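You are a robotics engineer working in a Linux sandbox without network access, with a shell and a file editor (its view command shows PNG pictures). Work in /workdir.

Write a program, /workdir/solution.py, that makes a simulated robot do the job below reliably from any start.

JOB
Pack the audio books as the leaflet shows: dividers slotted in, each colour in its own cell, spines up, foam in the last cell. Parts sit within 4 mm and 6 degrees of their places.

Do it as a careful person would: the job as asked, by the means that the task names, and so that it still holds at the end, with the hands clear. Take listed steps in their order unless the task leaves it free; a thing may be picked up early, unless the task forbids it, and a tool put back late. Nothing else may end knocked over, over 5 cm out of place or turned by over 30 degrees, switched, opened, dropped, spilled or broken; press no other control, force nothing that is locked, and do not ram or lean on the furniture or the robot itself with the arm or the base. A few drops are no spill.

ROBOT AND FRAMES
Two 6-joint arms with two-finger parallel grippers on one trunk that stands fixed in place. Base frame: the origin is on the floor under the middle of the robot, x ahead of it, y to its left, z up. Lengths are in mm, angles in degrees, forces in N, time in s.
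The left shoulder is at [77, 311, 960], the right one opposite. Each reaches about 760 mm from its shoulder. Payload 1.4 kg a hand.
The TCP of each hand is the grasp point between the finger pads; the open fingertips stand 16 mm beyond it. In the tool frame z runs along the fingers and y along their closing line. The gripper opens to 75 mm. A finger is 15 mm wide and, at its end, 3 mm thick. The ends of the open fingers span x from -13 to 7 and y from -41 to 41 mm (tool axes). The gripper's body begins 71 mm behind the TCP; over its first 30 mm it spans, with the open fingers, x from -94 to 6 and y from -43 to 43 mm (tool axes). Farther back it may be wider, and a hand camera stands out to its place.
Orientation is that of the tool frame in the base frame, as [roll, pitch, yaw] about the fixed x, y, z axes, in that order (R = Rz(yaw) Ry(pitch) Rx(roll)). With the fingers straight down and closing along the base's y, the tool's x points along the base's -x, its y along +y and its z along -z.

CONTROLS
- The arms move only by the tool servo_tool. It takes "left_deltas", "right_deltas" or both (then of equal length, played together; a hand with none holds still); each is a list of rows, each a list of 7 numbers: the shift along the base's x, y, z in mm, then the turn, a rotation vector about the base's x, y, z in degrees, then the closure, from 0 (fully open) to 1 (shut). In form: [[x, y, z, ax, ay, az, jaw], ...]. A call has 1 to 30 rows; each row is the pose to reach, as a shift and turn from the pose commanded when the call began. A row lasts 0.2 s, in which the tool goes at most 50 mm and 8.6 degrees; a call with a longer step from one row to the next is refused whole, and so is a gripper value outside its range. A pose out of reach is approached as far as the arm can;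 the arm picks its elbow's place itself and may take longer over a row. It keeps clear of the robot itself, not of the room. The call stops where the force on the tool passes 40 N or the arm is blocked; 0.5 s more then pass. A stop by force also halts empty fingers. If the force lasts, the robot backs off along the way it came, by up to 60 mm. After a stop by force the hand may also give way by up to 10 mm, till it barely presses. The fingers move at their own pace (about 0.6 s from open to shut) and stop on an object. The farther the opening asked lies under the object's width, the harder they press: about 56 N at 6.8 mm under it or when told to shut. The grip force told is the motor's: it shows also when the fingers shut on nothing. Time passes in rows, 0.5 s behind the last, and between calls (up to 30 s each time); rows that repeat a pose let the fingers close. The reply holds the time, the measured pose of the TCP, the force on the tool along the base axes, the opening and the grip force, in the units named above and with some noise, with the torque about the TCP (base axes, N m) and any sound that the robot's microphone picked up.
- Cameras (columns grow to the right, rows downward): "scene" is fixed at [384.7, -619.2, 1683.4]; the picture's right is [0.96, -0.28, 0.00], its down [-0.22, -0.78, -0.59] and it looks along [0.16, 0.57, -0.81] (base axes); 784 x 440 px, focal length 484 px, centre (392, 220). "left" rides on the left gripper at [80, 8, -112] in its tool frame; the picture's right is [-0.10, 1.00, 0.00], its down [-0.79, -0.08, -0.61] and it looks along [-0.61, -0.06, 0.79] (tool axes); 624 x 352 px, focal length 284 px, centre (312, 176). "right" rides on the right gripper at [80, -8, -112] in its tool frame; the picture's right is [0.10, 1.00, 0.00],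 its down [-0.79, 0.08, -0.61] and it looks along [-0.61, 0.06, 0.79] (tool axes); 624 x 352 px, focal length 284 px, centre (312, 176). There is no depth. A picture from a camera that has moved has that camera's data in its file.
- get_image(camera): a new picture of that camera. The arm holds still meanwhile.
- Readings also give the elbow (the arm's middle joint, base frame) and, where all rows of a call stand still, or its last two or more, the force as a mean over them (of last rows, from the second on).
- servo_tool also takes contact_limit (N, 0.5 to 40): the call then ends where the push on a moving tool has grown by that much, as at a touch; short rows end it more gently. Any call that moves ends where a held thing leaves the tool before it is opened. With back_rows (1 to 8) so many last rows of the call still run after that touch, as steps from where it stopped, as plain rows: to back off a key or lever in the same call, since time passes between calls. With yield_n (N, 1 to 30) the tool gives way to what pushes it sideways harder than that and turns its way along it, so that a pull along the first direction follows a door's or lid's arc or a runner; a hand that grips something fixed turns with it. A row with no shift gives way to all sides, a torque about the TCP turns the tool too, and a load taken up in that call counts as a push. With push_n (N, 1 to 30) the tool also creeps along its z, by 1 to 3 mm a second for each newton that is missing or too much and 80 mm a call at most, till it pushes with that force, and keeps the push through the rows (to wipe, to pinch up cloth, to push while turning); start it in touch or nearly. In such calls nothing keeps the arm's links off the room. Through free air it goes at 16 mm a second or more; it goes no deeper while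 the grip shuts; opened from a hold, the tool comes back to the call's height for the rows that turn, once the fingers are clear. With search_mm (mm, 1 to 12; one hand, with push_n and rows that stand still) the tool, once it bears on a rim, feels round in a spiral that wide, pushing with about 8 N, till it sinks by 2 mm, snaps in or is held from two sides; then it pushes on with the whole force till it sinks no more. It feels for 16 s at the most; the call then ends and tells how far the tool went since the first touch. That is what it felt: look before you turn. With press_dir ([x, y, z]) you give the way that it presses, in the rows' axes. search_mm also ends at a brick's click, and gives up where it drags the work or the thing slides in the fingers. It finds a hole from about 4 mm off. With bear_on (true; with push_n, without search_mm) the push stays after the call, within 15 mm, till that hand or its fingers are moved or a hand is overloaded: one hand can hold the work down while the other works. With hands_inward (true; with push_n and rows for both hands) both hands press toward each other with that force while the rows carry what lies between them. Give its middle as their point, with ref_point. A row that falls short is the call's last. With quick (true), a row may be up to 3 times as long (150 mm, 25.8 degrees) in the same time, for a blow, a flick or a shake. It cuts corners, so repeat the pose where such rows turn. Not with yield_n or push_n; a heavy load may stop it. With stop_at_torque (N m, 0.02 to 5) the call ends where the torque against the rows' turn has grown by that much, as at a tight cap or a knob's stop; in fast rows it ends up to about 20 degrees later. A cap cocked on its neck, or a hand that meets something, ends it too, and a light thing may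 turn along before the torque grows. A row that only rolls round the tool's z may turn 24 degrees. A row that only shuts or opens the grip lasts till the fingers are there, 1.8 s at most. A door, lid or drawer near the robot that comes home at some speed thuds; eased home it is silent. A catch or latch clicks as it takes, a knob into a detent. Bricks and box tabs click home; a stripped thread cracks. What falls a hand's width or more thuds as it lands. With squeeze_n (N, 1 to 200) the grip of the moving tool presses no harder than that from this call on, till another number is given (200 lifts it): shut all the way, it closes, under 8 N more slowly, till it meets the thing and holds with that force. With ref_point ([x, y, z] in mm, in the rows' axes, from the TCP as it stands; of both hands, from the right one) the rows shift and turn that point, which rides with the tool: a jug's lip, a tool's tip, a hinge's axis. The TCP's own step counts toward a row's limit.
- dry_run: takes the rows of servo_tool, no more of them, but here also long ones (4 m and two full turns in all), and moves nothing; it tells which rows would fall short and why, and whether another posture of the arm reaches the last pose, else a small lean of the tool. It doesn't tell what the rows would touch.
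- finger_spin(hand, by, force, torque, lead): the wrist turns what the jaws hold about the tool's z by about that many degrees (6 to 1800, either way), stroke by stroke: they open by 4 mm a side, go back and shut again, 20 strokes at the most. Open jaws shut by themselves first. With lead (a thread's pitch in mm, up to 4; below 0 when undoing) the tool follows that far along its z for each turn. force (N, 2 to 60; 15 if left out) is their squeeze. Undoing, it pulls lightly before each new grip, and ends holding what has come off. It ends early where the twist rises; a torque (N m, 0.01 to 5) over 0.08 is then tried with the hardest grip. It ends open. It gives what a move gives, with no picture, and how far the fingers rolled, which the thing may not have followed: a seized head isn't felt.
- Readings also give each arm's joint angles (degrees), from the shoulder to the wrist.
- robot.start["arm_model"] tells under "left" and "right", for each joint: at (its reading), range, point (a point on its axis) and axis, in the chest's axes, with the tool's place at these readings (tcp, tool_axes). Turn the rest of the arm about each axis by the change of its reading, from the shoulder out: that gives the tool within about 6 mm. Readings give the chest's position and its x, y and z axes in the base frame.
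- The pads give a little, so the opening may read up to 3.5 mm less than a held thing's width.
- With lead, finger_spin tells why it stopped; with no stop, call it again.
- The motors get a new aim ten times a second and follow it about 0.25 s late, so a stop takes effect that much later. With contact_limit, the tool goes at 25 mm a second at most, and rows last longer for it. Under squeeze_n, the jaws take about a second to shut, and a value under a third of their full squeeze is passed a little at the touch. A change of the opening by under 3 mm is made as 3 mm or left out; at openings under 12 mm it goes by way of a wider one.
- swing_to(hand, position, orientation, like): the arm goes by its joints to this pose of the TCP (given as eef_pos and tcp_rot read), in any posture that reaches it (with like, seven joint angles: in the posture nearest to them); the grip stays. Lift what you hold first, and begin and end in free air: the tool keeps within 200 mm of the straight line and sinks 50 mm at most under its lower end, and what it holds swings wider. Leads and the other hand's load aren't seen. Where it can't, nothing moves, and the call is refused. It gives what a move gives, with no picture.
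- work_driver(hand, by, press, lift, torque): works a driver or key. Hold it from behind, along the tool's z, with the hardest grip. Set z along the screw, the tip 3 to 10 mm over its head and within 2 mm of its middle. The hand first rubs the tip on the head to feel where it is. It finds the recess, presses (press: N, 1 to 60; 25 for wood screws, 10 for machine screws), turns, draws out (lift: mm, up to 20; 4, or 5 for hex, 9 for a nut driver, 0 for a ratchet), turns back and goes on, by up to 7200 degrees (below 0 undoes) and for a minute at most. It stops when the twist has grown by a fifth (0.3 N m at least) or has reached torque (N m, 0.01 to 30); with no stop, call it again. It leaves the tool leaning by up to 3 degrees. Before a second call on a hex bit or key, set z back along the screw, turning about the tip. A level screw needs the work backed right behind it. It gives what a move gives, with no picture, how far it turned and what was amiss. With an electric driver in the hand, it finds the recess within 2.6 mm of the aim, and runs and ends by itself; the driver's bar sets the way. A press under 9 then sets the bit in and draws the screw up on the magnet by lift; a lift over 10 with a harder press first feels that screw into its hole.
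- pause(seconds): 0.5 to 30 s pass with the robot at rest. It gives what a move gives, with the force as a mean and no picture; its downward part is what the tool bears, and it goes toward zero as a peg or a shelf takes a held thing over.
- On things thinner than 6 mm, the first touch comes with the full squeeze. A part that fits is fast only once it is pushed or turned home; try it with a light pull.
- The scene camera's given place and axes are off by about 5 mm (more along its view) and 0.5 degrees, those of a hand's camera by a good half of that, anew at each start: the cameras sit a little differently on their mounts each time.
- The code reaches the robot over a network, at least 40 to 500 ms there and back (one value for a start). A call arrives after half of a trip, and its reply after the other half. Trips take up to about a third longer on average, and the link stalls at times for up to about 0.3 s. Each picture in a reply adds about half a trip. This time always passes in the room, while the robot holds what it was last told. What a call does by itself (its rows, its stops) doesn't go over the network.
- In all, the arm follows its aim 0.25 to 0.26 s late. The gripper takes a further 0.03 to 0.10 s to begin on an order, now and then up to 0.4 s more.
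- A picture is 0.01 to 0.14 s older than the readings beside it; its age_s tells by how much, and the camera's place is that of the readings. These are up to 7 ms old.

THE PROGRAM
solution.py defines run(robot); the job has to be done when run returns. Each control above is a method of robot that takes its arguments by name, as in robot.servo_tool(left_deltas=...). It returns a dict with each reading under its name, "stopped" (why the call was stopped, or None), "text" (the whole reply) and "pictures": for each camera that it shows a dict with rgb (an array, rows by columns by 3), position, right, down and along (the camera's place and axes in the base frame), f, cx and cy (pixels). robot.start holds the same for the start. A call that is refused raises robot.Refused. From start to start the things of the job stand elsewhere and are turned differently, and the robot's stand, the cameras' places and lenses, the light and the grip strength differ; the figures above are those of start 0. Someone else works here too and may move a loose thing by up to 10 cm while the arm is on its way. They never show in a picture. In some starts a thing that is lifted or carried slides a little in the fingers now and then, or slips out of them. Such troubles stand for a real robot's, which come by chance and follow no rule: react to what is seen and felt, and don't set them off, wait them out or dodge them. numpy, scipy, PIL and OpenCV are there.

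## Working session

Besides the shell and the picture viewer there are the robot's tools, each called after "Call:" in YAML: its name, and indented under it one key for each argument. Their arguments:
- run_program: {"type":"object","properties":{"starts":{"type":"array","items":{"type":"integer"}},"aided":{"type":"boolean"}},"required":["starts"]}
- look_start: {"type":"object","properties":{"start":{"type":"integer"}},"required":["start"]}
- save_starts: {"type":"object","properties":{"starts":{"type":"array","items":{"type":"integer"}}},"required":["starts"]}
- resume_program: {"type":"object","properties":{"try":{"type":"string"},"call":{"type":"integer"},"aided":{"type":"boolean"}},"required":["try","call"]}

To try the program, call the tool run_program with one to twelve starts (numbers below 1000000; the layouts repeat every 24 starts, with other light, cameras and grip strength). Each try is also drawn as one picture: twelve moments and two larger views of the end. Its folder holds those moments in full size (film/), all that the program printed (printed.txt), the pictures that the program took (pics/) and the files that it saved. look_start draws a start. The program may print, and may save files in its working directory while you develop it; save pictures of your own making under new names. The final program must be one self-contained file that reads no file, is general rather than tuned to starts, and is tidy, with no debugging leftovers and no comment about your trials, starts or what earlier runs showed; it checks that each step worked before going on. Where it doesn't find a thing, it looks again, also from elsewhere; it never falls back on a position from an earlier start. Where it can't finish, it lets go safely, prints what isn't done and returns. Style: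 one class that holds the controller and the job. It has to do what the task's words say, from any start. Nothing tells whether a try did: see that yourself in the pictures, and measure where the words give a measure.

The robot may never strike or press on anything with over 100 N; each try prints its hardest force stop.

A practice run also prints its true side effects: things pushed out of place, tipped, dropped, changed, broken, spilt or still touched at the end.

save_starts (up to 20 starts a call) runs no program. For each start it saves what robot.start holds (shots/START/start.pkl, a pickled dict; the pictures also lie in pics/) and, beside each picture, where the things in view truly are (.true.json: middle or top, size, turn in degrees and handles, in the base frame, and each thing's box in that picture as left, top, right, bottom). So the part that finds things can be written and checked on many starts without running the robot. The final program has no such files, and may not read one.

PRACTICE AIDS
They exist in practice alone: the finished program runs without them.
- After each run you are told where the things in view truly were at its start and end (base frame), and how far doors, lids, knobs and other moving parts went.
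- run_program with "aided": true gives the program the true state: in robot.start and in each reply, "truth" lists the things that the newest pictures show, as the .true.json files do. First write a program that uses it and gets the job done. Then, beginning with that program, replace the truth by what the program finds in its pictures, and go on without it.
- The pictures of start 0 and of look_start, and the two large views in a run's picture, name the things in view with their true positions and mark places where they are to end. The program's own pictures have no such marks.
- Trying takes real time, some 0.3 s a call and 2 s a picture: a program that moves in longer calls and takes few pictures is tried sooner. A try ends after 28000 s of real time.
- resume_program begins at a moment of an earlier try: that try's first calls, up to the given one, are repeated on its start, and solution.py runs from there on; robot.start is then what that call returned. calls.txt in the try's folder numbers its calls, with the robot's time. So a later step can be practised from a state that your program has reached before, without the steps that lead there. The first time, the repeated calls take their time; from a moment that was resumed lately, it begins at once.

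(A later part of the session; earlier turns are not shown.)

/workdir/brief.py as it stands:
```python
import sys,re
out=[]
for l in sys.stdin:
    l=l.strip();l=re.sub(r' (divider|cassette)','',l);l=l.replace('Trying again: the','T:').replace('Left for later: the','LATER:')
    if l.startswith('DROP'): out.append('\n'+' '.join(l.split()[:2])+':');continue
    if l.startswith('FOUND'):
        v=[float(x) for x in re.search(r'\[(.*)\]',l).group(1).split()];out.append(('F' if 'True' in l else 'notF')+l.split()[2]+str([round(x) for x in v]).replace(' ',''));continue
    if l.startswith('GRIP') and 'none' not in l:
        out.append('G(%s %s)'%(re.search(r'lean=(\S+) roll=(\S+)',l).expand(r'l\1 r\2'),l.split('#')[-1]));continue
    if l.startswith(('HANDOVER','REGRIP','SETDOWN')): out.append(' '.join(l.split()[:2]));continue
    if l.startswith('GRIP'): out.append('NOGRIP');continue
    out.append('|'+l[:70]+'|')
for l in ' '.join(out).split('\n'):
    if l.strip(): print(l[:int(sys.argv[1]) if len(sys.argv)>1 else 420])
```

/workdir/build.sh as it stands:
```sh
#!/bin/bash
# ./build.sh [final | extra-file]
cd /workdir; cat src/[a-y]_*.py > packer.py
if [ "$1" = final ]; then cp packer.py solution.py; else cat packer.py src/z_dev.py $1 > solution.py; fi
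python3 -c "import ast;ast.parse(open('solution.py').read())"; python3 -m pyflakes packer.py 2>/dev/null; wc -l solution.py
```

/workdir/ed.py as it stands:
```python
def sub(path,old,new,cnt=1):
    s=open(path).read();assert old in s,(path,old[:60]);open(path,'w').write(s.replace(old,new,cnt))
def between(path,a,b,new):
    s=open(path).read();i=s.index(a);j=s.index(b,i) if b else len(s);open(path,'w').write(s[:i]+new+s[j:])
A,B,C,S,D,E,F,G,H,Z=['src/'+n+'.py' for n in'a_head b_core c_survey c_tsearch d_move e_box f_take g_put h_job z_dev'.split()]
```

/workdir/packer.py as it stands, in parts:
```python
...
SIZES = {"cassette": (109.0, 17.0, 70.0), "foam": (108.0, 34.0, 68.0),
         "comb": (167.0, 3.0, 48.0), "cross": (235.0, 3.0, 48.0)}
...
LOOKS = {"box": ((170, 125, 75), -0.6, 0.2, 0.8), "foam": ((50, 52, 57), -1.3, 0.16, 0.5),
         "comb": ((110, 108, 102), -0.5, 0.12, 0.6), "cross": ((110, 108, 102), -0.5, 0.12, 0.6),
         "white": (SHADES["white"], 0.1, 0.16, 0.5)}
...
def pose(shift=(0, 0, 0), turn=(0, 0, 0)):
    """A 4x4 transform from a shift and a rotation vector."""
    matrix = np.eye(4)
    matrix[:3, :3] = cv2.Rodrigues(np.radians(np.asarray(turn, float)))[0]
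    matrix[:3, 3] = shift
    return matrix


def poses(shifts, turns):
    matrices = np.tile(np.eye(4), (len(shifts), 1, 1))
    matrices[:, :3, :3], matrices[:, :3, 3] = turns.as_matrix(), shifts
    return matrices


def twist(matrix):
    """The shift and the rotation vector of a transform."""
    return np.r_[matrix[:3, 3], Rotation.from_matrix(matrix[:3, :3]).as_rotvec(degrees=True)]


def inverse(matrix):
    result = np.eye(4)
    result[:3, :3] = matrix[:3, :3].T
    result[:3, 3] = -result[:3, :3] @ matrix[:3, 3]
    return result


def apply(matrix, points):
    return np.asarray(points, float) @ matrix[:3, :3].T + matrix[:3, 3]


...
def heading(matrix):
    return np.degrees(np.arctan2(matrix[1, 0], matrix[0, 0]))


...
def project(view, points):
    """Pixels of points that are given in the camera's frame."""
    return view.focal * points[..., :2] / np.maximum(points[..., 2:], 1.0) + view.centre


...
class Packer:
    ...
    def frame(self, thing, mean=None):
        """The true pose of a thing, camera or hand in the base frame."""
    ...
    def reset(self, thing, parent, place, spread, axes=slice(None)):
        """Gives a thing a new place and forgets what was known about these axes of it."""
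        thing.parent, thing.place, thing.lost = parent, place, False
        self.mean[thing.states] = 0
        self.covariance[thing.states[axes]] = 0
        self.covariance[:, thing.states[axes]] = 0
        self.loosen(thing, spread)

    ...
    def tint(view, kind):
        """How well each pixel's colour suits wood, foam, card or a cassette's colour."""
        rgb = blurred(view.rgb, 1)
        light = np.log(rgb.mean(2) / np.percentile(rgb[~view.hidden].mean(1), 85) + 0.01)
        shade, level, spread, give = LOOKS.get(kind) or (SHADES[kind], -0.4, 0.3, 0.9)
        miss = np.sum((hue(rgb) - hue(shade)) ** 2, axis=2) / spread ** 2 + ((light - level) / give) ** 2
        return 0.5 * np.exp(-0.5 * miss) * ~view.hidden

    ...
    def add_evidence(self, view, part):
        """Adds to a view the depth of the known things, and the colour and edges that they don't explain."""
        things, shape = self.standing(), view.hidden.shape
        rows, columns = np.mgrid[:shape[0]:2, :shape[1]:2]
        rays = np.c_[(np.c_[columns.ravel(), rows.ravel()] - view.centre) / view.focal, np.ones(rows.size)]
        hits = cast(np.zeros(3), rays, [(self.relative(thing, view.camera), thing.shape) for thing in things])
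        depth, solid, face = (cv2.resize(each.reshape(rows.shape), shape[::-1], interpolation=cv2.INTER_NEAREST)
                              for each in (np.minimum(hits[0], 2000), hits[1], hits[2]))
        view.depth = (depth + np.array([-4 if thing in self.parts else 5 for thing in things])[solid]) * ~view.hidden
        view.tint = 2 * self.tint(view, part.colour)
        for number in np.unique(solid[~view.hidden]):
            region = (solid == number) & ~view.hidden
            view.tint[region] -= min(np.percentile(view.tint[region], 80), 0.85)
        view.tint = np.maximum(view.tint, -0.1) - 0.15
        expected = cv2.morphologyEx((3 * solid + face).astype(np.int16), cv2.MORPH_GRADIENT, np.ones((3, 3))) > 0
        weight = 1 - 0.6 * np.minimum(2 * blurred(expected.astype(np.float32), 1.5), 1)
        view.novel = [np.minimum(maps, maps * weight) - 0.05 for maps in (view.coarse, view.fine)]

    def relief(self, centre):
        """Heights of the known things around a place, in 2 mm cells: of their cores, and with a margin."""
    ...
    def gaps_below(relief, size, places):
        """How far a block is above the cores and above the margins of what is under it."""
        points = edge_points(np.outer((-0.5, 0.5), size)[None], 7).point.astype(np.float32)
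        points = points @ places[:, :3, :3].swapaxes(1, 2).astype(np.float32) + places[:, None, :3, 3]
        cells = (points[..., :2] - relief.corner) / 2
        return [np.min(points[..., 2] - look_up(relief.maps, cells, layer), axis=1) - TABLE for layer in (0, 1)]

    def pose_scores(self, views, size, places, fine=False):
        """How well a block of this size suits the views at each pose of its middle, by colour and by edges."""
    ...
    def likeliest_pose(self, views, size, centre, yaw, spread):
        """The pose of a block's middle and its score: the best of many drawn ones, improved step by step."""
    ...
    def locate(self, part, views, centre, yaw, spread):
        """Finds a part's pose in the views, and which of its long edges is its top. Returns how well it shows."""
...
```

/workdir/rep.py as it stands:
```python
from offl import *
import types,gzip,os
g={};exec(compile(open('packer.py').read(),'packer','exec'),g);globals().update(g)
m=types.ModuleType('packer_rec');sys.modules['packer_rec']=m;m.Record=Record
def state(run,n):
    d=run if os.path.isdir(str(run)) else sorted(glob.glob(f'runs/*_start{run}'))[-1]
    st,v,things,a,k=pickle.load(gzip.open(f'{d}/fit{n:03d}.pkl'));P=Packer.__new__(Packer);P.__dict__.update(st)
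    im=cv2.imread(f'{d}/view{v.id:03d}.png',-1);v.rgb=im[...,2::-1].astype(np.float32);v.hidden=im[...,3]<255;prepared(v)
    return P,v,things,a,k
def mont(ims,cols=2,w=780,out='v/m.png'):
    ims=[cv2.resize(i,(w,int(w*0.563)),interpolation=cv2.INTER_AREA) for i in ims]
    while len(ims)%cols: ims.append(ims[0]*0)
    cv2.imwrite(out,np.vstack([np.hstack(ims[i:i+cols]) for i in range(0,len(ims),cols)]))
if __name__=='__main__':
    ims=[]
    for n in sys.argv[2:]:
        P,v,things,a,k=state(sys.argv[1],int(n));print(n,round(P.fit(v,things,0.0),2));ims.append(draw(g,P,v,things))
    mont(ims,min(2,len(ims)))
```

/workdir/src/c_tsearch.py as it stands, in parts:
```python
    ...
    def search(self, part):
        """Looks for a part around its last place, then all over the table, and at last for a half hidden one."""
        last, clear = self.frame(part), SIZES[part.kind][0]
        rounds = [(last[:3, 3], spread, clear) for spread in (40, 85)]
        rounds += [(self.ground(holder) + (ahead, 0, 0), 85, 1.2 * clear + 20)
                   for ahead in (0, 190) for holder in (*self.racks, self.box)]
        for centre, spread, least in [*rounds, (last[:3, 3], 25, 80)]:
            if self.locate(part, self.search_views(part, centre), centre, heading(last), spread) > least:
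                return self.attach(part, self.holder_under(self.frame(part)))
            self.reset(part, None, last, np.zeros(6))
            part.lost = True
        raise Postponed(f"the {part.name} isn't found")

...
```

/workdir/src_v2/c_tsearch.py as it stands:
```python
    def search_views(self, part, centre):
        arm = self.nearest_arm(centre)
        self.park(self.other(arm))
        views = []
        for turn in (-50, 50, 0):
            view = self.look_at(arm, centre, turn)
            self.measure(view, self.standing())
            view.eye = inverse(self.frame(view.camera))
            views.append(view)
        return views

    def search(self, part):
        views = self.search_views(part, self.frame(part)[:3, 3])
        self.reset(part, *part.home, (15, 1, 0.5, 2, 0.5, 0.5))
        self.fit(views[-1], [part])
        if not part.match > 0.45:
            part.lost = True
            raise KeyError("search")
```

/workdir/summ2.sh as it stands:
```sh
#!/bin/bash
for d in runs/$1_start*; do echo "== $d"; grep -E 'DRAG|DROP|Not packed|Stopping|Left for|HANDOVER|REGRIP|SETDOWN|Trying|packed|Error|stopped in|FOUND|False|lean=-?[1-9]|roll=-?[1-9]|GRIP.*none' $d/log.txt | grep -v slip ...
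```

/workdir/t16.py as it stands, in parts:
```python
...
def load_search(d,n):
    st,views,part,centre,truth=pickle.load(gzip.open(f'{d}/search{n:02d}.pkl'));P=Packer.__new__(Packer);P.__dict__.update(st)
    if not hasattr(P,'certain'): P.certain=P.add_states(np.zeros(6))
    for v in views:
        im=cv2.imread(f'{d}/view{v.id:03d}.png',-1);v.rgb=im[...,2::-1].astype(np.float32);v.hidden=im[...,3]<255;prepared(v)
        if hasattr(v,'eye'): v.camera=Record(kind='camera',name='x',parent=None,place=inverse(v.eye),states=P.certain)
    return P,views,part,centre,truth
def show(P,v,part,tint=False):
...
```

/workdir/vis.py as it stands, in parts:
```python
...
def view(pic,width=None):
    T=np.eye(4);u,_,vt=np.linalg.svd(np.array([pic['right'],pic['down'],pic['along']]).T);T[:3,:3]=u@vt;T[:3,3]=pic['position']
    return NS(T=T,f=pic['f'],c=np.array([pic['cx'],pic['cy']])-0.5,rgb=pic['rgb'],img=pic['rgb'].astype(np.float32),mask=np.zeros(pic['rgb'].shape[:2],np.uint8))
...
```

Call:
run_program:
  starts: [229,231,226,232,233,234]
  aided: true

```text
start 229: the program ran to its end; ended at 347 s after 168 calls; force stops 0; side effects: none; picture: runs/033_start229/film.png
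truly, at the start (base frame, mm): cassette box middle [621.0, 90.0, 768.0], turned 93.0 degrees; comb divider middle [495.0, 442.0, 770.0], turned 0.0 degrees; cross divider middle [495.0, 482.0, 770.0], turned 0.0 degrees; cross divider middle [495.0, -282.0, 770.0], turned 0.0 degrees; cross divider middle [495.0, -322.0, 770.0], turned 0.0 degrees; boxed cassette middle [429.0, -155.0, 781.0], turned -90.0 degrees; boxed cassette middle [561.0, 395.0, 781.0], turned -90.0 degrees; boxed cassette middle [561.0, -235.0, 781.0], turned -90.0 degrees; boxed cassette middle [561.0, 355.0, 781.0], turned -90.0 degrees; boxed cassette middle [429.0, -195.0, 781.0], turned -90.0 degrees; boxed cassette middle [429.0, 395.0, 781.0], turned -90.0 degrees; boxed cassette middle [429.0, -235.0, 781.0], turned -90.0 degrees; boxed cassette middle [561.0, 315.0, 781.0], turned -90.0 degrees; boxed cassette middle [429.0, 355.0, 781.0], turned -90.0 degrees; boxed cassette middle [561.0, -155.0, 781.0], turned -90.0 degrees; boxed cassette middle [429.0, -115.0, 781.0], turned -90.0 degrees
truly, at the end (base frame, mm): cassette box middle [454.0, 19.0, 768.0], turned 92.0 degrees; comb divider middle [453.0, 18.0, 773.0], turned -88.0 degrees; cross divider middle [453.0, 60.0, 773.0], turned 2.0 degrees; cross divider middle [453.0, 19.0, 773.0], turned 2.0 degrees; cross divider middle [455.0, -22.0, 773.0], turned 2.0 degrees; boxed cassette middle [429.0, -155.0, 781.0], turned -90.0 degrees; boxed cassette middle [561.0, 395.0, 781.0], turned -90.0 degrees; boxed cassette middle [561.0, -235.0, 781.0], turned -89.0 degrees; boxed cassette middle [561.0, 355.0, 781.0], turned -90.0 degrees; boxed cassette middle [429.0, -195.0, 781.0], turned -90.0 degrees; boxed cassette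 middle [429.0, 395.0, 781.0], turned -90.0 degrees; boxed cassette middle [429.0, -235.0, 781.0], turned -90.0 degrees; boxed cassette middle [561.0, 315.0, 781.0], turned -90.0 degrees; boxed cassette middle [429.0, 355.0, 781.0], turned -90.0 degrees; boxed cassette middle [561.0, -155.0, 781.0], turned -90.0 degrees; boxed cassette middle [429.0, -115.0, 781.0], turned -90.0 degrees

start 231: the program ran to its end; ended at 849 s after 358 calls; force stops 0; side effects: none; picture: runs/033_start231/film.png
truly, at the start (base frame, mm): cassette box middle [619.0, 55.0, 768.0], turned -81.0 degrees; comb divider middle [495.0, 442.0, 770.0], turned 0.0 degrees; cross divider middle [495.0, 482.0, 770.0], turned 0.0 degrees; cross divider middle [495.0, -282.0, 770.0], turned 0.0 degrees; cross divider middle [495.0, -322.0, 770.0], turned 0.0 degrees; boxed cassette middle [429.0, -155.0, 781.0], turned -90.0 degrees; boxed cassette middle [561.0, 395.0, 781.0], turned -90.0 degrees; boxed cassette middle [561.0, -235.0, 781.0], turned -90.0 degrees; boxed cassette middle [561.0, 355.0, 781.0], turned -90.0 degrees; boxed cassette middle [429.0, -195.0, 781.0], turned -90.0 degrees; boxed cassette middle [429.0, 395.0, 781.0], turned -90.0 degrees; boxed cassette middle [429.0, -235.0, 781.0], turned -90.0 degrees; boxed cassette middle [561.0, 315.0, 781.0], turned -90.0 degrees; boxed cassette middle [429.0, 355.0, 781.0], turned -90.0 degrees; boxed cassette middle [561.0, -155.0, 781.0], turned -90.0 degrees; boxed cassette middle [429.0, -115.0, 781.0], turned -90.0 degrees
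truly, at the end (base frame, mm): cassette box middle [460.0, 21.0, 768.0], turned -89.0 degrees; comb divider middle [461.0, 21.0, 773.0], turned -89.0 degrees; cross divider middle [459.0, 62.0, 773.0], turned 1.0 degrees; cross divider middle [460.0, 21.0, 773.0], turned 1.0 degrees; cross divider middle [461.0, -19.0, 773.0], turned 1.0 degrees; boxed cassette middle [429.0, -155.0, 781.0], turned -90.0 degrees; boxed cassette middle [561.0, 395.0, 781.0], turned -90.0 degrees; boxed cassette middle [561.0, -235.0, 781.0], turned -90.0 degrees; boxed cassette middle [561.0, 355.0, 781.0], turned -90.0 degrees; boxed cassette middle [429.0, -195.0, 781.0], turned -90.0 degrees; boxed cassette middle [429.0, 395.0, 781.0], turned -90.0 degrees; boxed cassette middle [429.0, -235.0, 781.0], turned -90.0 degrees; boxed cassette middle [561.0, 315.0, 781.0], turned -90.0 degrees; boxed cassette middle [429.0, 355.0, 781.0], turned -90.0 degrees; boxed cassette middle [561.0, -155.0, 781.0], turned -90.0 degrees; boxed cassette middle [429.0, -115.0, 781.0], turned -90.0 degrees

start 226: the program ran to its end; ended at 657 s after 255 calls; force stops 0; side effects: none; picture: runs/033_start226/film.png
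truly, at the start (base frame, mm): cassette box middle [636.0, 51.0, 768.0], turned -91.0 degrees; comb divider middle [495.0, 442.0, 770.0], turned 0.0 degrees; cross divider middle [495.0, 482.0, 770.0], turned 0.0 degrees; cross divider middle [495.0, -282.0, 770.0], turned 0.0 degrees; cross divider middle [495.0, -322.0, 770.0], turned 0.0 degrees; boxed cassette middle [429.0, -155.0, 781.0], turned -90.0 degrees; boxed cassette middle [561.0, 395.0, 781.0], turned -90.0 degrees; boxed cassette middle [561.0, -235.0, 781.0], turned -90.0 degrees; boxed cassette middle [561.0, 355.0, 781.0], turned -90.0 degrees; boxed cassette middle [429.0, -195.0, 781.0], turned -90.0 degrees; boxed cassette middle [429.0, 395.0, 781.0], turned -90.0 degrees; boxed cassette middle [429.0, -235.0, 781.0], turned -90.0 degrees; boxed cassette middle [561.0, 315.0, 781.0], turned -90.0 degrees; boxed cassette middle [429.0, 355.0, 781.0], turned -90.0 degrees; boxed cassette middle [561.0, -155.0, 781.0], turned -90.0 degrees; boxed cassette middle [429.0, -115.0, 781.0], turned -90.0 degrees
truly, at the end (base frame, mm): cassette box middle [449.0, 24.0, 768.0], turned -89.0 degrees; comb divider middle [449.0, 25.0, 773.0], turned -89.0 degrees; cross divider middle [449.0, 65.0, 773.0], turned 1.0 degrees; cross divider middle [449.0, 24.0, 773.0], turned 1.0 degrees; cross divider middle [449.0, -17.0, 773.0], turned -179.0 degrees; boxed cassette middle [429.0, -155.0, 781.0], turned -90.0 degrees; boxed cassette middle [561.0, 395.0, 781.0], turned -90.0 degrees; boxed cassette middle [561.0, -235.0, 781.0], turned -90.0 degrees; boxed cassette middle [561.0, 355.0, 781.0], turned -90.0 degrees; boxed cassette middle [429.0, -195.0, 781.0], turned -90.0 degrees; boxed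 cassette middle [429.0, 395.0, 781.0], turned -90.0 degrees; boxed cassette middle [429.0, -235.0, 781.0], turned -90.0 degrees; boxed cassette middle [561.0, 315.0, 781.0], turned -90.0 degrees; boxed cassette middle [440.0, -303.0, 781.0], turned -91.0 degrees; boxed cassette middle [429.0, -115.0, 781.0], turned -90.0 degrees; boxed cassette middle [561.0, -195.0, 781.0], turned -90.0 degrees

start 232: the program ran to its end; ended at 5047 s after 1401 calls; force stops 0; side effects: none; picture: runs/033_start232/film.png
truly, at the start (base frame, mm): cassette box middle [616.0, 43.0, 768.0], turned -87.0 degrees; comb divider middle [495.0, 442.0, 770.0], turned 0.0 degrees; cross divider middle [495.0, 482.0, 770.0], turned 0.0 degrees; cross divider middle [495.0, -282.0, 770.0], turned 0.0 degrees; cross divider middle [495.0, -322.0, 770.0], turned 0.0 degrees; boxed cassette middle [429.0, -155.0, 781.0], turned -90.0 degrees; boxed cassette middle [561.0, 395.0, 781.0], turned -90.0 degrees; boxed cassette middle [561.0, -235.0, 781.0], turned -90.0 degrees; boxed cassette middle [561.0, 355.0, 781.0], turned -90.0 degrees; boxed cassette middle [429.0, -195.0, 781.0], turned -90.0 degrees; boxed cassette middle [429.0, 395.0, 781.0], turned -90.0 degrees; boxed cassette middle [429.0, -235.0, 781.0], turned -90.0 degrees; boxed cassette middle [561.0, 315.0, 781.0], turned -90.0 degrees; boxed cassette middle [429.0, 355.0, 781.0], turned -90.0 degrees; boxed cassette middle [561.0, -155.0, 781.0], turned -90.0 degrees; boxed cassette middle [429.0, -115.0, 781.0], turned -90.0 degrees
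truly, at the end (base frame, mm): cassette box middle [455.0, 22.0, 768.0], turned -89.0 degrees; comb divider middle [456.0, 23.0, 773.0], turned -89.0 degrees; cross divider middle [454.0, 63.0, 773.0], turned 1.0 degrees; cross divider middle [455.0, 23.0, 773.0], turned -179.0 degrees; cross divider middle [467.0, -261.0, 778.0], turned -4.0 degrees; boxed cassette middle [421.0, -169.0, 781.0], turned -90.0 degrees; boxed cassette middle [561.0, 395.0, 781.0], turned -90.0 degrees; boxed cassette middle [396.0, 179.0, 775.0], turned -60.0 degrees; boxed cassette middle [561.0, 355.0, 781.0], turned -90.0 degrees; boxed cassette middle [447.0, -208.0, 781.0], turned -90.0 degrees; boxed cassette middle [429.0, 395.0, 781.0], turned -90.0 degrees; boxed cassette middle [459.0, -270.0, 768.0], turned 131.0 degrees; boxed cassette middle [561.0, 315.0, 781.0], turned -90.0 degrees; boxed cassette middle [429.0, 355.0, 781.0], turned -90.0 degrees; boxed cassette middle [552.0, -168.0, 781.0], turned -90.0 degrees; boxed cassette middle [420.0, -129.0, 781.0], turned -90.0 degrees

start 233: the program ran to its end; ended at 677 s after 287 calls; force stops 0; side effects: none; picture: runs/033_start233/film.png
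truly, at the start (base frame, mm): cassette box middle [630.0, 28.0, 768.0], turned 167.0 degrees; comb divider middle [495.0, 392.0, 770.0], turned 0.0 degrees; cross divider middle [495.0, 432.0, 770.0], turned 0.0 degrees; cross divider middle [495.0, -332.0, 770.0], turned 0.0 degrees; cross divider middle [495.0, -372.0, 770.0], turned 0.0 degrees; boxed cassette middle [429.0, -205.0, 781.0], turned -90.0 degrees; boxed cassette middle [561.0, 345.0, 781.0], turned -90.0 degrees; boxed cassette middle [561.0, -285.0, 781.0], turned -90.0 degrees; boxed cassette middle [561.0, 305.0, 781.0], turned -90.0 degrees; boxed cassette middle [429.0, -245.0, 781.0], turned -90.0 degrees; boxed cassette middle [429.0, 345.0, 781.0], turned -90.0 degrees; boxed cassette middle [429.0, -285.0, 781.0], turned -90.0 degrees; boxed cassette middle [561.0, 265.0, 781.0], turned -90.0 degrees; boxed cassette middle [429.0, 305.0, 781.0], turned -90.0 degrees; boxed cassette middle [561.0, -205.0, 781.0], turned -90.0 degrees; boxed cassette middle [429.0, -165.0, 781.0], turned -90.0 degrees
truly, at the end (base frame, mm): cassette box middle [447.0, 2.0, 768.0], turned 92.0 degrees; comb divider middle [447.0, 3.0, 773.0], turned -88.0 degrees; cross divider middle [446.0, 43.0, 773.0], turned -179.0 degrees; cross divider middle [447.0, 2.0, 773.0], turned 2.0 degrees; cross divider middle [447.0, -38.0, 773.0], turned 2.0 degrees; boxed cassette middle [429.0, -204.0, 781.0], turned -90.0 degrees; boxed cassette middle [561.0, 346.0, 781.0], turned -90.0 degrees; boxed cassette middle [561.0, -284.0, 781.0], turned -90.0 degrees; boxed cassette middle [561.0, 306.0, 781.0], turned -90.0 degrees; boxed cassette middle [429.0, -244.0, 781.0], turned -90.0 degrees; boxed cassette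 middle [429.0, 345.0, 781.0], turned -90.0 degrees; boxed cassette middle [429.0, -284.0, 781.0], turned -90.0 degrees; boxed cassette middle [561.0, 265.0, 781.0], turned -90.0 degrees; boxed cassette middle [429.0, 305.0, 781.0], turned -90.0 degrees; boxed cassette middle [561.0, -204.0, 781.0], turned -90.0 degrees; boxed cassette middle [429.0, -164.0, 781.0], turned -90.0 degrees

start 234: the program ran to its end; ended at 556 s after 241 calls; force stops 0; side effects: none; picture: runs/033_start234/film.png
truly, at the start (base frame, mm): cassette box middle [599.0, 6.0, 768.0], turned -100.0 degrees; comb divider middle [445.0, 392.0, 770.0], turned 0.0 degrees; cross divider middle [445.0, 432.0, 770.0], turned 0.0 degrees; cross divider middle [445.0, -332.0, 770.0], turned 0.0 degrees; cross divider middle [445.0, -372.0, 770.0], turned 0.0 degrees; boxed cassette middle [379.0, -205.0, 781.0], turned -90.0 degrees; boxed cassette middle [511.0, 345.0, 781.0], turned -90.0 degrees; boxed cassette middle [511.0, -285.0, 781.0], turned -90.0 degrees; boxed cassette middle [511.0, 305.0, 781.0], turned -90.0 degrees; boxed cassette middle [379.0, -245.0, 781.0], turned -90.0 degrees; boxed cassette middle [379.0, 345.0, 781.0], turned -90.0 degrees; boxed cassette middle [379.0, -285.0, 781.0], turned -90.0 degrees; boxed cassette middle [511.0, 265.0, 781.0], turned -90.0 degrees; boxed cassette middle [379.0, 305.0, 781.0], turned -90.0 degrees; boxed cassette middle [511.0, -205.0, 781.0], turned -90.0 degrees; boxed cassette middle [379.0, -165.0, 781.0], turned -90.0 degrees
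truly, at the end (base frame, mm): cassette box middle [412.0, 8.0, 768.0], turned -88.0 degrees; comb divider middle [411.0, 8.0, 773.0], turned -88.0 degrees; cross divider middle [412.0, 48.0, 773.0], turned 1.0 degrees; cross divider middle [411.0, 8.0, 773.0], turned 2.0 degrees; cross divider middle [413.0, -33.0, 773.0], turned 2.0 degrees; boxed cassette middle [379.0, -205.0, 781.0], turned -90.0 degrees; boxed cassette middle [511.0, 345.0, 781.0], turned -90.0 degrees; boxed cassette middle [511.0, -285.0, 781.0], turned -90.0 degrees; boxed cassette middle [511.0, 305.0, 781.0], turned -90.0 degrees; boxed cassette middle [379.0, -245.0, 781.0], turned -90.0 degrees; boxed cassette middle [379.0, 345.0, 781.0], turned -90.0 degrees; boxed cassette middle [379.0, -285.0, 781.0], turned -90.0 degrees; boxed cassette middle [511.0, 265.0, 781.0], turned -90.0 degrees; boxed cassette middle [379.0, 305.0, 781.0], turned -90.0 degrees; boxed cassette middle [511.0, -205.0, 781.0], turned -90.0 degrees; boxed cassette middle [379.0, -165.0, 781.0], turned -90.0 degrees
```

```bash
cd /workdir; sed -i 's/| head -${2:-30}; done/| cut -c1-${3:-420} | head -${2:-30}; done/' summ2.sh; ./summ2.sh 033 26
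```

```text
== runs/033_start226
DROP cross: F799[543,293,789,80,0,-40] G(l0 r-90 86) HANDOVER cross 
DROP cross: F503[537,-135,799,-87,5,30] G(l0 r90 171) |T: fingers don't get down to the cross| F586[547,-132,790,-85,8,30] NOGRIP |DRAG False cross to [ 547.  -131.7  789.9] #185| NOGRIP NOGRIP G(l0 r90 185) NOGRIP SETDOWN green |T: cross can't be gripped where it is| F779[547,-131,789,-84,8,30] G(l0 r90 210) HANDOVER cross |dividers packed|
== runs/033_start229
DROP cross: F592[499,-270,761,-2,0,8] |dividers packed|
== runs/033_start231
DROP cross: F285[501,471,748,63,0,0] G(l-60 r0 86) REGRIP cross |T: cross caught on the rim| |T: cross caught on the rim| |T: cross caught on the rim| |T: cross caught on the rim| |T: cross caught on the rim| |T: cross caught on the rim| |T: cross caught on the rim| |T: cross caught on the rim| |LATER: cross caught on the rim| SETDOWN cross 
DROP cross: F553[497,-227,818,-89,-20,20] G(l0 r90 237) HANDOVER cross |T: fingers missed the cross| F1042[390,185,742,90,0,0] G(l0 r-90 295) HANDOVER cross |T: far end of the cross doesn't go in| |dividers packed|
== runs/033_start232
DROP cross: notF157[494,514,746,37,-1,0] notF137[570,628,745,33,-26,-85] notF209[500,369,819,-39,0,0] notF76[487,-226,810,11,0,0] notF137[448,-74,750,-7,0,1] notF212[789,163,793,-60,-38,72] notF71[727,13,744,-45,-42,80] notF37[731,62,740,-46,-45,81] notF117[497,517,743,63,-1,1] G(l-60 r0 143) |T: cross isn't where it was| notF99[564,607,750,32,-36,-84] F236[495,515,745,31,0,0] |T: fingers missed the cross| notF75[564
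DROP cross: notF165[512,-291,757,-1,0,0] notF44[576,-468,749,-27,-32,87] notF144[487,404,796,31,0,0] notF-68[328,-133,859,-50,-76,-53] notF141[454,72,797,-4,0,1] notF151[806,133,784,-81,-4,43] notF-42[733,-45,749,41,-36,-82] notF2[732,56,740,-49,-44,78] notF168[515,-291,758,2,0,0] |T: fingers missed the cross| notF-161[502,-252,813,-54,0,0] notF180[507,-289,760,-54,0,0] notF156[489,361,791,0,2,0] notF88[355,-67,799,4
DROP cross: notF62[562,-412,758,37,-18,-79] notF208[558,-423,765,31,-29,-86] notF175[570,546,745,-29,-26,85] notF66[536,-451,794,-46,-12,80] notF65[320,-79,755,-14,19,-88] notF131[930,440,750,-59,-47,77] notF92[880,-18,747,57,-41,-72] F245[740,-15,741,-51,-49,79] notF15[495,-298,874,-62,0,65] |LATER: cross isn't found| notF99[582,-345,774,45,-18,-79] notF143[560,-423,760,32,-24,-82] notF29[490,361,790,-1,2,0] notF208
== runs/033_start233
DROP comb: F543[502,310,818,89,-16,-15] G(l0 r-90 59) HANDOVER comb 
DROP cross: F299[493,424,746,54,-1,1] G(l-60 r0 118) |T: fingers missed the cross| |T: cross isn't where it was| F966[377,125,742,-90,-2,1] G(l0 r90 147) HANDOVER cross 
DROP cross: F452[493,-358,762,-89,-3,2] NOGRIP |DRAG True cross to [ 486.8 -381.5  762.2] #237| |T: cross can't be gripped where it is| F553[490,-367,763,-91,0,-1] G(l0 r90 243) HANDOVER cross |dividers packed|
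== runs/033_start234
|T: box isn't where it was| 
DROP cross: F549[468,285,819,88,-20,-19] G(l0 r-90 93) HANDOVER cross |!! call 145 327.3 stopped in row 10 (right hand): the held thing left | F372[449,-341,746,0,0,-1] 
DROP cross: F407[453,-281,819,-90,-20,18] G(l0 r90 170) HANDOVER cross |dividers packed|
```

```bash
cd /workdir; export OMP_NUM_THREADS=1 OPENBLAS_NUM_THREADS=1; grep -E "DROP|SEARCH" runs/033_start232/log.txt | awk '/DROP/{print; getline; print}'; cat > t26.py <<'E'
from t16 import *
d=sys.argv[1];ims=[]
for n in map(int,sys.argv[2:]):
    P,views,part,centre,truth=load_search(d,n)
    print(n,centre.round(),[list(t.values())[1] for t in truth if 'cross' in t['name']])
    for v in views:
        im=v.rgb.astype(np.uint8)[...,::-1].copy();c=project(v,apply(inverse(P.frame(v.camera)),(*centre[:2],770)));cv2.circle(im,tuple(c.astype(int)),4,(255,0,255),1)
        x=int(np.clip(c[0]-170,0,284));y=int(np.clip(c[1]-110,0,132));ims.append(cv2.resize(im[y:y+220,x:x+340],None,fx=1.5,fy=1.5))
cv2.imwrite('v/m.png',np.vstack([np.hstack(ims[i:i+3]) for i in range(0,len(ims),3)]))
E
N=$(grep -E "DROP|SEARCH" runs/033_start232/log.txt | awk '/DROP/{getline; print $2}'); python3 t26.py runs/033_start232 $N
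```

```text
DROP cross divider [437.1, 456.3, 913.3]
SEARCH 1 cross divider [487.1 461.5 863.2]
DROP cross divider [436.3, -252.7, 907.4]
SEARCH 43 cross divider [ 488.4 -259.5  862.3]
DROP cross divider [428.7, -266.1, 903.8]
SEARCH 114 cross divider [ 474.2 -283.4  853.7]
1 [487. 462. 863.] [[498.0, 468.0, 758.0], [495.0, -282.0, 770.0], [495.0, -322.0, 770.0]]
43 [ 488. -260.  862.] [[454.0, 63.0, 773.0], [513.0, -264.0, 772.0], [495.0, -323.0, 770.0]]
114 [ 474. -283.  854.] [[454.0, 63.0, 773.0], [455.0, 23.0, 773.0], [467.0, -261.0, 778.0]]
```

View /workdir/v/m.png

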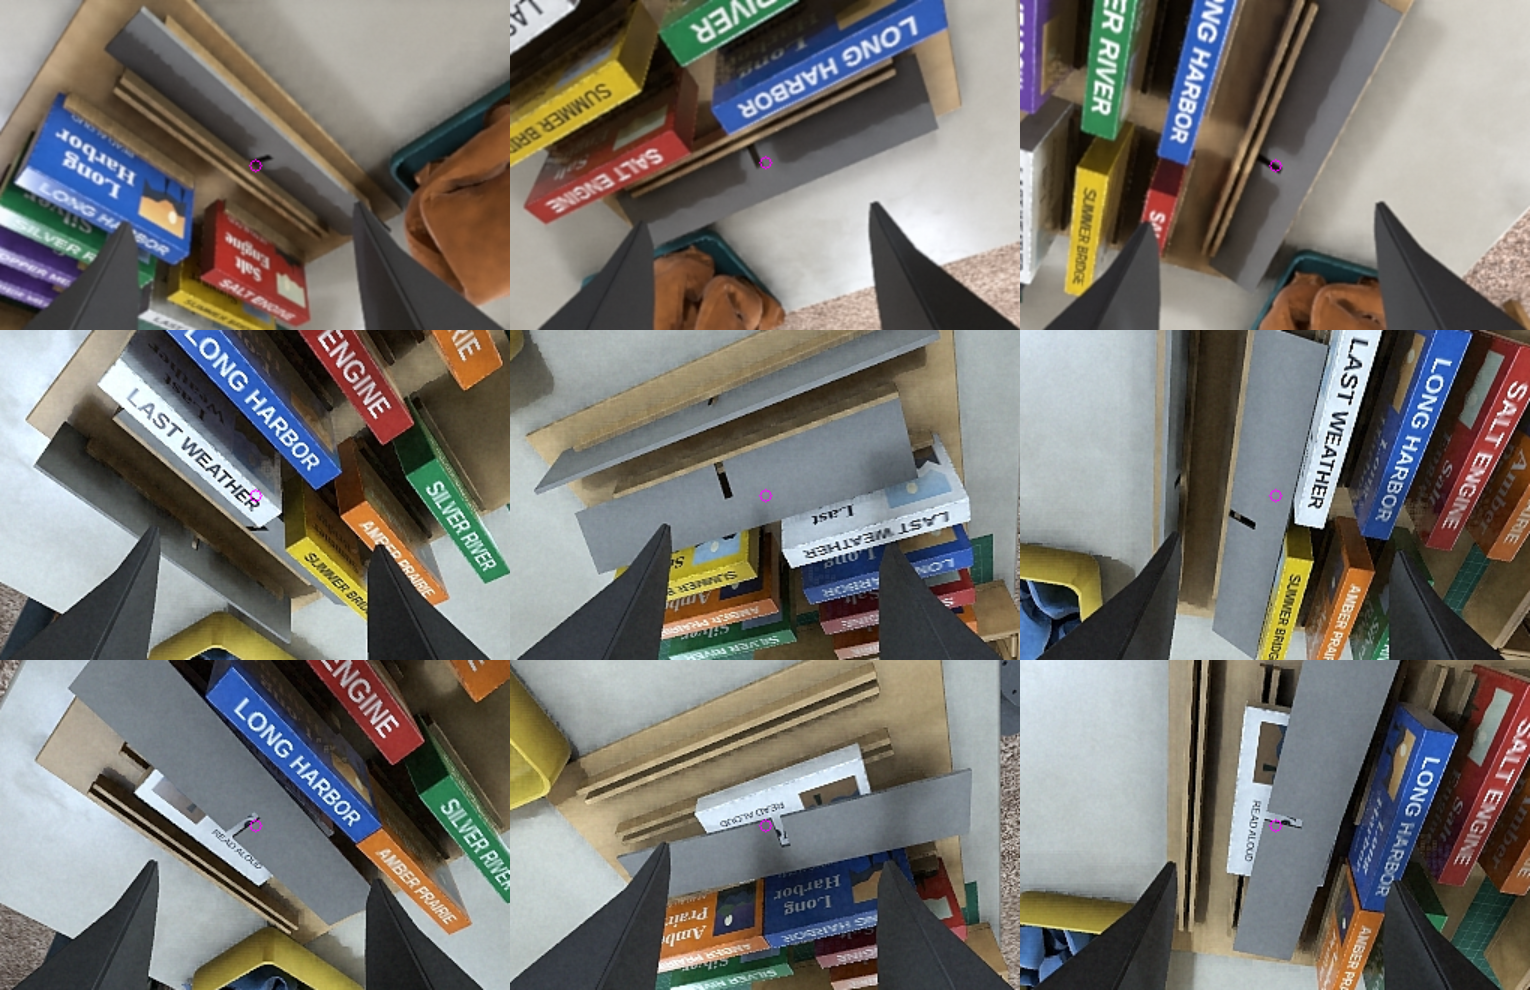

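```bash
cd /workdir; export OMP_NUM_THREADS=1 OPENBLAS_NUM_THREADS=1; cat > t27.py <<'E'
from t16 import *
d='runs/033_start232';rows=[]
for n,mid in ((1,(498,468,758)),(43,(513,-264,772))):
    P,views,part,centre,truth=load_search(d,n);part.lost=True;size=np.array(SIZES['cross'])
    for v in views: P.add_evidence(v,part)
    rng=np.random.default_rng(0);N=30000
    pl=poses(np.array(mid)+rng.normal(size=(N,3))*(3,4,3),Rotation.from_euler('xyz',np.c_[rng.uniform(-90,90,N),rng.normal(size=N),rng.normal(size=N)],degrees=True))
    s=P.pose_scores(views,size,pl,True);b=pl[s.argmax()];rel=P.relief(centre)
    print(n,twist(b).round(1),s.max().round(),'coarse',P.pose_scores(views,size,b[None]).round(),'gaps',np.round(P.gaps_below(rel,size,b[None]),1).ravel())
    f,sc=P.likeliest_pose(views,size,centre,heading(P.frame(part)),40);print('   found',twist(f).round(),round(sc))
    P.reset(part,None,b@pose((0,0,-24)),np.zeros(6))
    rows.append(np.hstack([show(P,v,part) for v in views]+[show(P,v,part,True) for v in views]))
    for v in views: v.novel=[0*x for x in v.novel]
    print('   colour',P.pose_scores(views,size,np.array([b,f]),True).round())
cv2.imwrite('v/m.png',np.vstack(rows))
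E
python3 t27.py
```

```text
1 [494.7 477.4 755.9 -15.3   0.4  -0. ] 214.0 coarse [228.] gaps [-14.7 -28.2]
   found [493. 499. 765.  37.  -1.  -0.] 229
   colour [-41. -41.]
43 [ 510.6 -270.3  773.3  -57.7    0.1    0.6] 170.0 coarse [260.] gaps [-31.4 -32.7]
   found [ 513. -289.  781.   -2.    0.    1.] 173
   colour [-195.  -85.]
```

View /workdir/v/m.png

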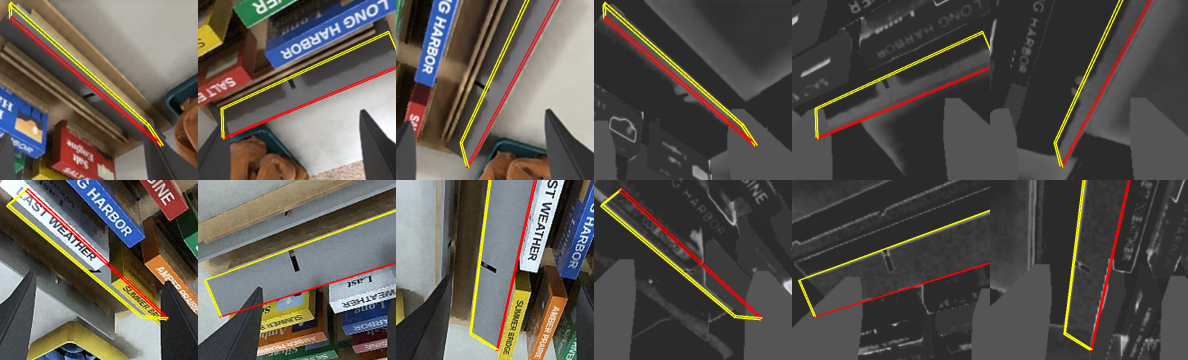

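```bash
cd /workdir; export OMP_NUM_THREADS=1 OPENBLAS_NUM_THREADS=1; cat > t28.py <<'E'
from t16 import *
from multiprocessing import Pool
def one(a):
    d,n,first=a;P,views,part,centre,truth=load_search(d,n);part.lost=True
    if not truth: return None
    sc=P.locate(part,views,centre,heading(P.frame(part)),40 if first else 85)
    size=np.array(SIZES[part.kind]);mid=P.frame(part)@pose((0,0,size[2]/2))
    key={'cassette':'boxed','foam':'foam','comb':'comb','cross':'cross'}[part.kind]
    T=[np.array(list(t.values())[1],float) for t in truth if key in t['name']]
    known=[(P.frame(p)@(0,0,size[2]/2,1))[:3] for p in P.parts if p is not part and p.kind==part.kind and not p.lost]
    T=[t for t in T if not known or min(np.linalg.norm(t-k) for k in known)>12]
    err=min((mid[:3,3]-t for t in T),key=np.linalg.norm) if T else np.full(3,999.)
    return dict(id=f'{d[6:8]}_{d[15:]}:{n}',kind=part.kind,err=err,first=first,sc=sc)
if __name__=='__main__':
    jobs=[];kinds=sys.argv[1].split(',')
    for d in sorted(sum((glob.glob(f'runs/{r}_start*') for r in sys.argv[2:]),[])):
        drop=0;neg=0
        for l in open(d+'/log.txt'):
            if l.startswith('DROP'): drop=1
            if l.startswith('SEARCH') and any(k in l for k in kinds):
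                if drop: jobs.append((d,int(l.split()[1]),1))
                elif '[' in l and abs(float(l.split('[')[1].strip(' ]\n').split()[2]))<50 and neg<3: jobs.append((d,int(l.split()[1]),0));neg+=1
            if l.startswith('SEARCH'): drop=0
    out=[o for o in Pool(2).map(one,jobs,1) if o]
    good=lambda o:np.abs(o['err'][0])<20 and np.abs(o['err'][1:]).max()<13
    G=sorted([o for o in out if good(o)],key=lambda o:o['sc']);W=sorted([o for o in out if not good(o) and o['first']],key=lambda o:-o['sc'])
    print('right',len(G),' '.join(f"{o['sc']:.0f}" for o in G[:14]))
    print('wrong',len(W),' '.join(f"{o['id']}={o['sc']:.0f}" for o in W))
    print('far',' '.join(f"{s:.0f}" for s in sorted([o['sc'] for o in out if not good(o) and not o['first']])[::-1][:10]))
E
./build.sh; time python3 t28.py comb,cross 028 030 031 033
python3 - <<'E'
from ed import *
sub(A,'''"comb": ((110, 108, 102), -0.5, 0.12, 0.6), "cross": ((110, 108, 102), -0.5, 0.12, 0.6),''','''"comb": ((110, 109, 108), -0.6, 0.15, 0.9), "cross": ((110, 109, 108), -0.6, 0.15, 0.9),''')
sub(S,'''            view.tint[region] -= min(np.percentile(view.tint[region], 80), 0.85)
''','''            wooden = number >= 0 and things[number] not in self.parts
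            view.tint[region] -= min(np.percentile(view.tint[region], 45 if wooden else 80), 0.85)
''')
E
./build.sh; python3 t28.py comb,cross 028 030 031 033
```

```text
2236 solution.py
right 32 24 144 246 256 285 299 351 360 376 378 405 406 407 424
wrong 13 30_23:3=537 28_16:3=340 28_17:46=274 30_23:1=235 30_24:6=218 30_25:12=166 33_32:43=165 30_21:1=160 33_32:1=157 30_23:6=145 30_18:11=68 33_32:114=62 30_18:1=56
far 370 262 256 224 210 209 184 160 156 152
2237 solution.py
right 34 231 255 369 453 505 584 603 608 631 645 655 675 684 714
wrong 13 30_23:3=1438 33_26:2=493 28_17:1=445 28_17:46=357 30_24:6=302 28_17:6=274 30_23:6=248 30_25:12=205 30_23:1=182 30_18:11=161 30_22:1=150 30_18:1=10 30_21:1=-59
far 458 256 234 227 226 210 184 167 162 140
real	3m31.230s
user	6m44.535s
sys	0m11.859s
```

```bash
cd /workdir; export OMP_NUM_THREADS=1 OPENBLAS_NUM_THREADS=1; python3 t17.py v/m.png 030_start223:3,6 033_start226:2 028_start217:1,6 030_start224:6 030_start222:1 030_start221:1 | cut -c1-70; python3 t28.py cassette,foam 024 025 027 028 030 031
```

```text
030_223  3 cross  1437 [497. 444. 774.] up 0.46 sc 1408 [0.77 0.81 0.6
030_223  6 cross  280 [ 473. -267.  786.] up 0.93 sc 324 [0.13 0.63 0.
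033_226  2 cross  669 [ 542. -108.  792.] up 0.11 sc 651 [0.63 0.86 0.
028_217  1 cross  498 [472. 354. 799.] up 0.15 sc 468 [0.23 0.42 0.53]
028_217  6 cross  121 [ 478. -230.  786.] up 0.95 sc 91 [0.48 0.66 0.3
030_224  6 cross  374 [ 405. -293.  818.] up 0.77 sc 344 [0.33 0.28 0.
030_222  1 cross  59 [429. 344. 832.] up 0.77 sc 38 [0.55 0.41 0.23] m
030_221  1 cross  73 [485. 404. 817.] up -0.08 sc 43 [0.42 0.29 0.47] 
right 13 184 194 230 238 306 358 369 373 413 453 537 775 782
wrong 9 31_30:4=1179 30_22:14=605 31_30:3=602 31_27:2=520 28_18:23=355 30_22:7=199 28_17:2=155 28_18:19=-39 30_25:2=-83
far 69 2 -3 -3 -82 -103 -107 -137 -144
```

View /workdir/v/m.png

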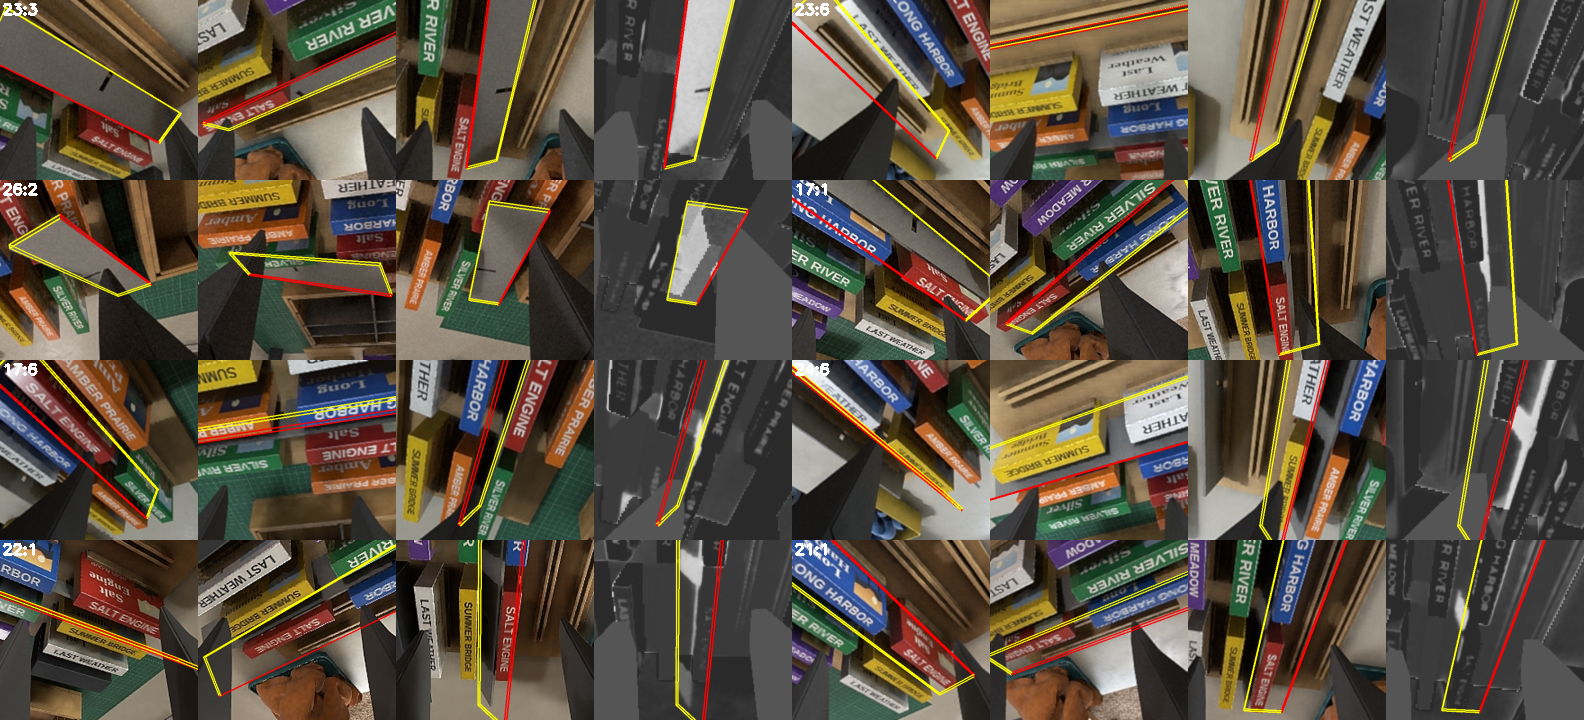

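```bash
cd /workdir; sed -i 's/85, 1.2 \* clear + 20)/85, 1.6 * clear + 20)/' src/c_tsearch.py; ./build.sh; rm -rf src_v5; cp -r src src_v5
```

```text
2237 solution.py
```

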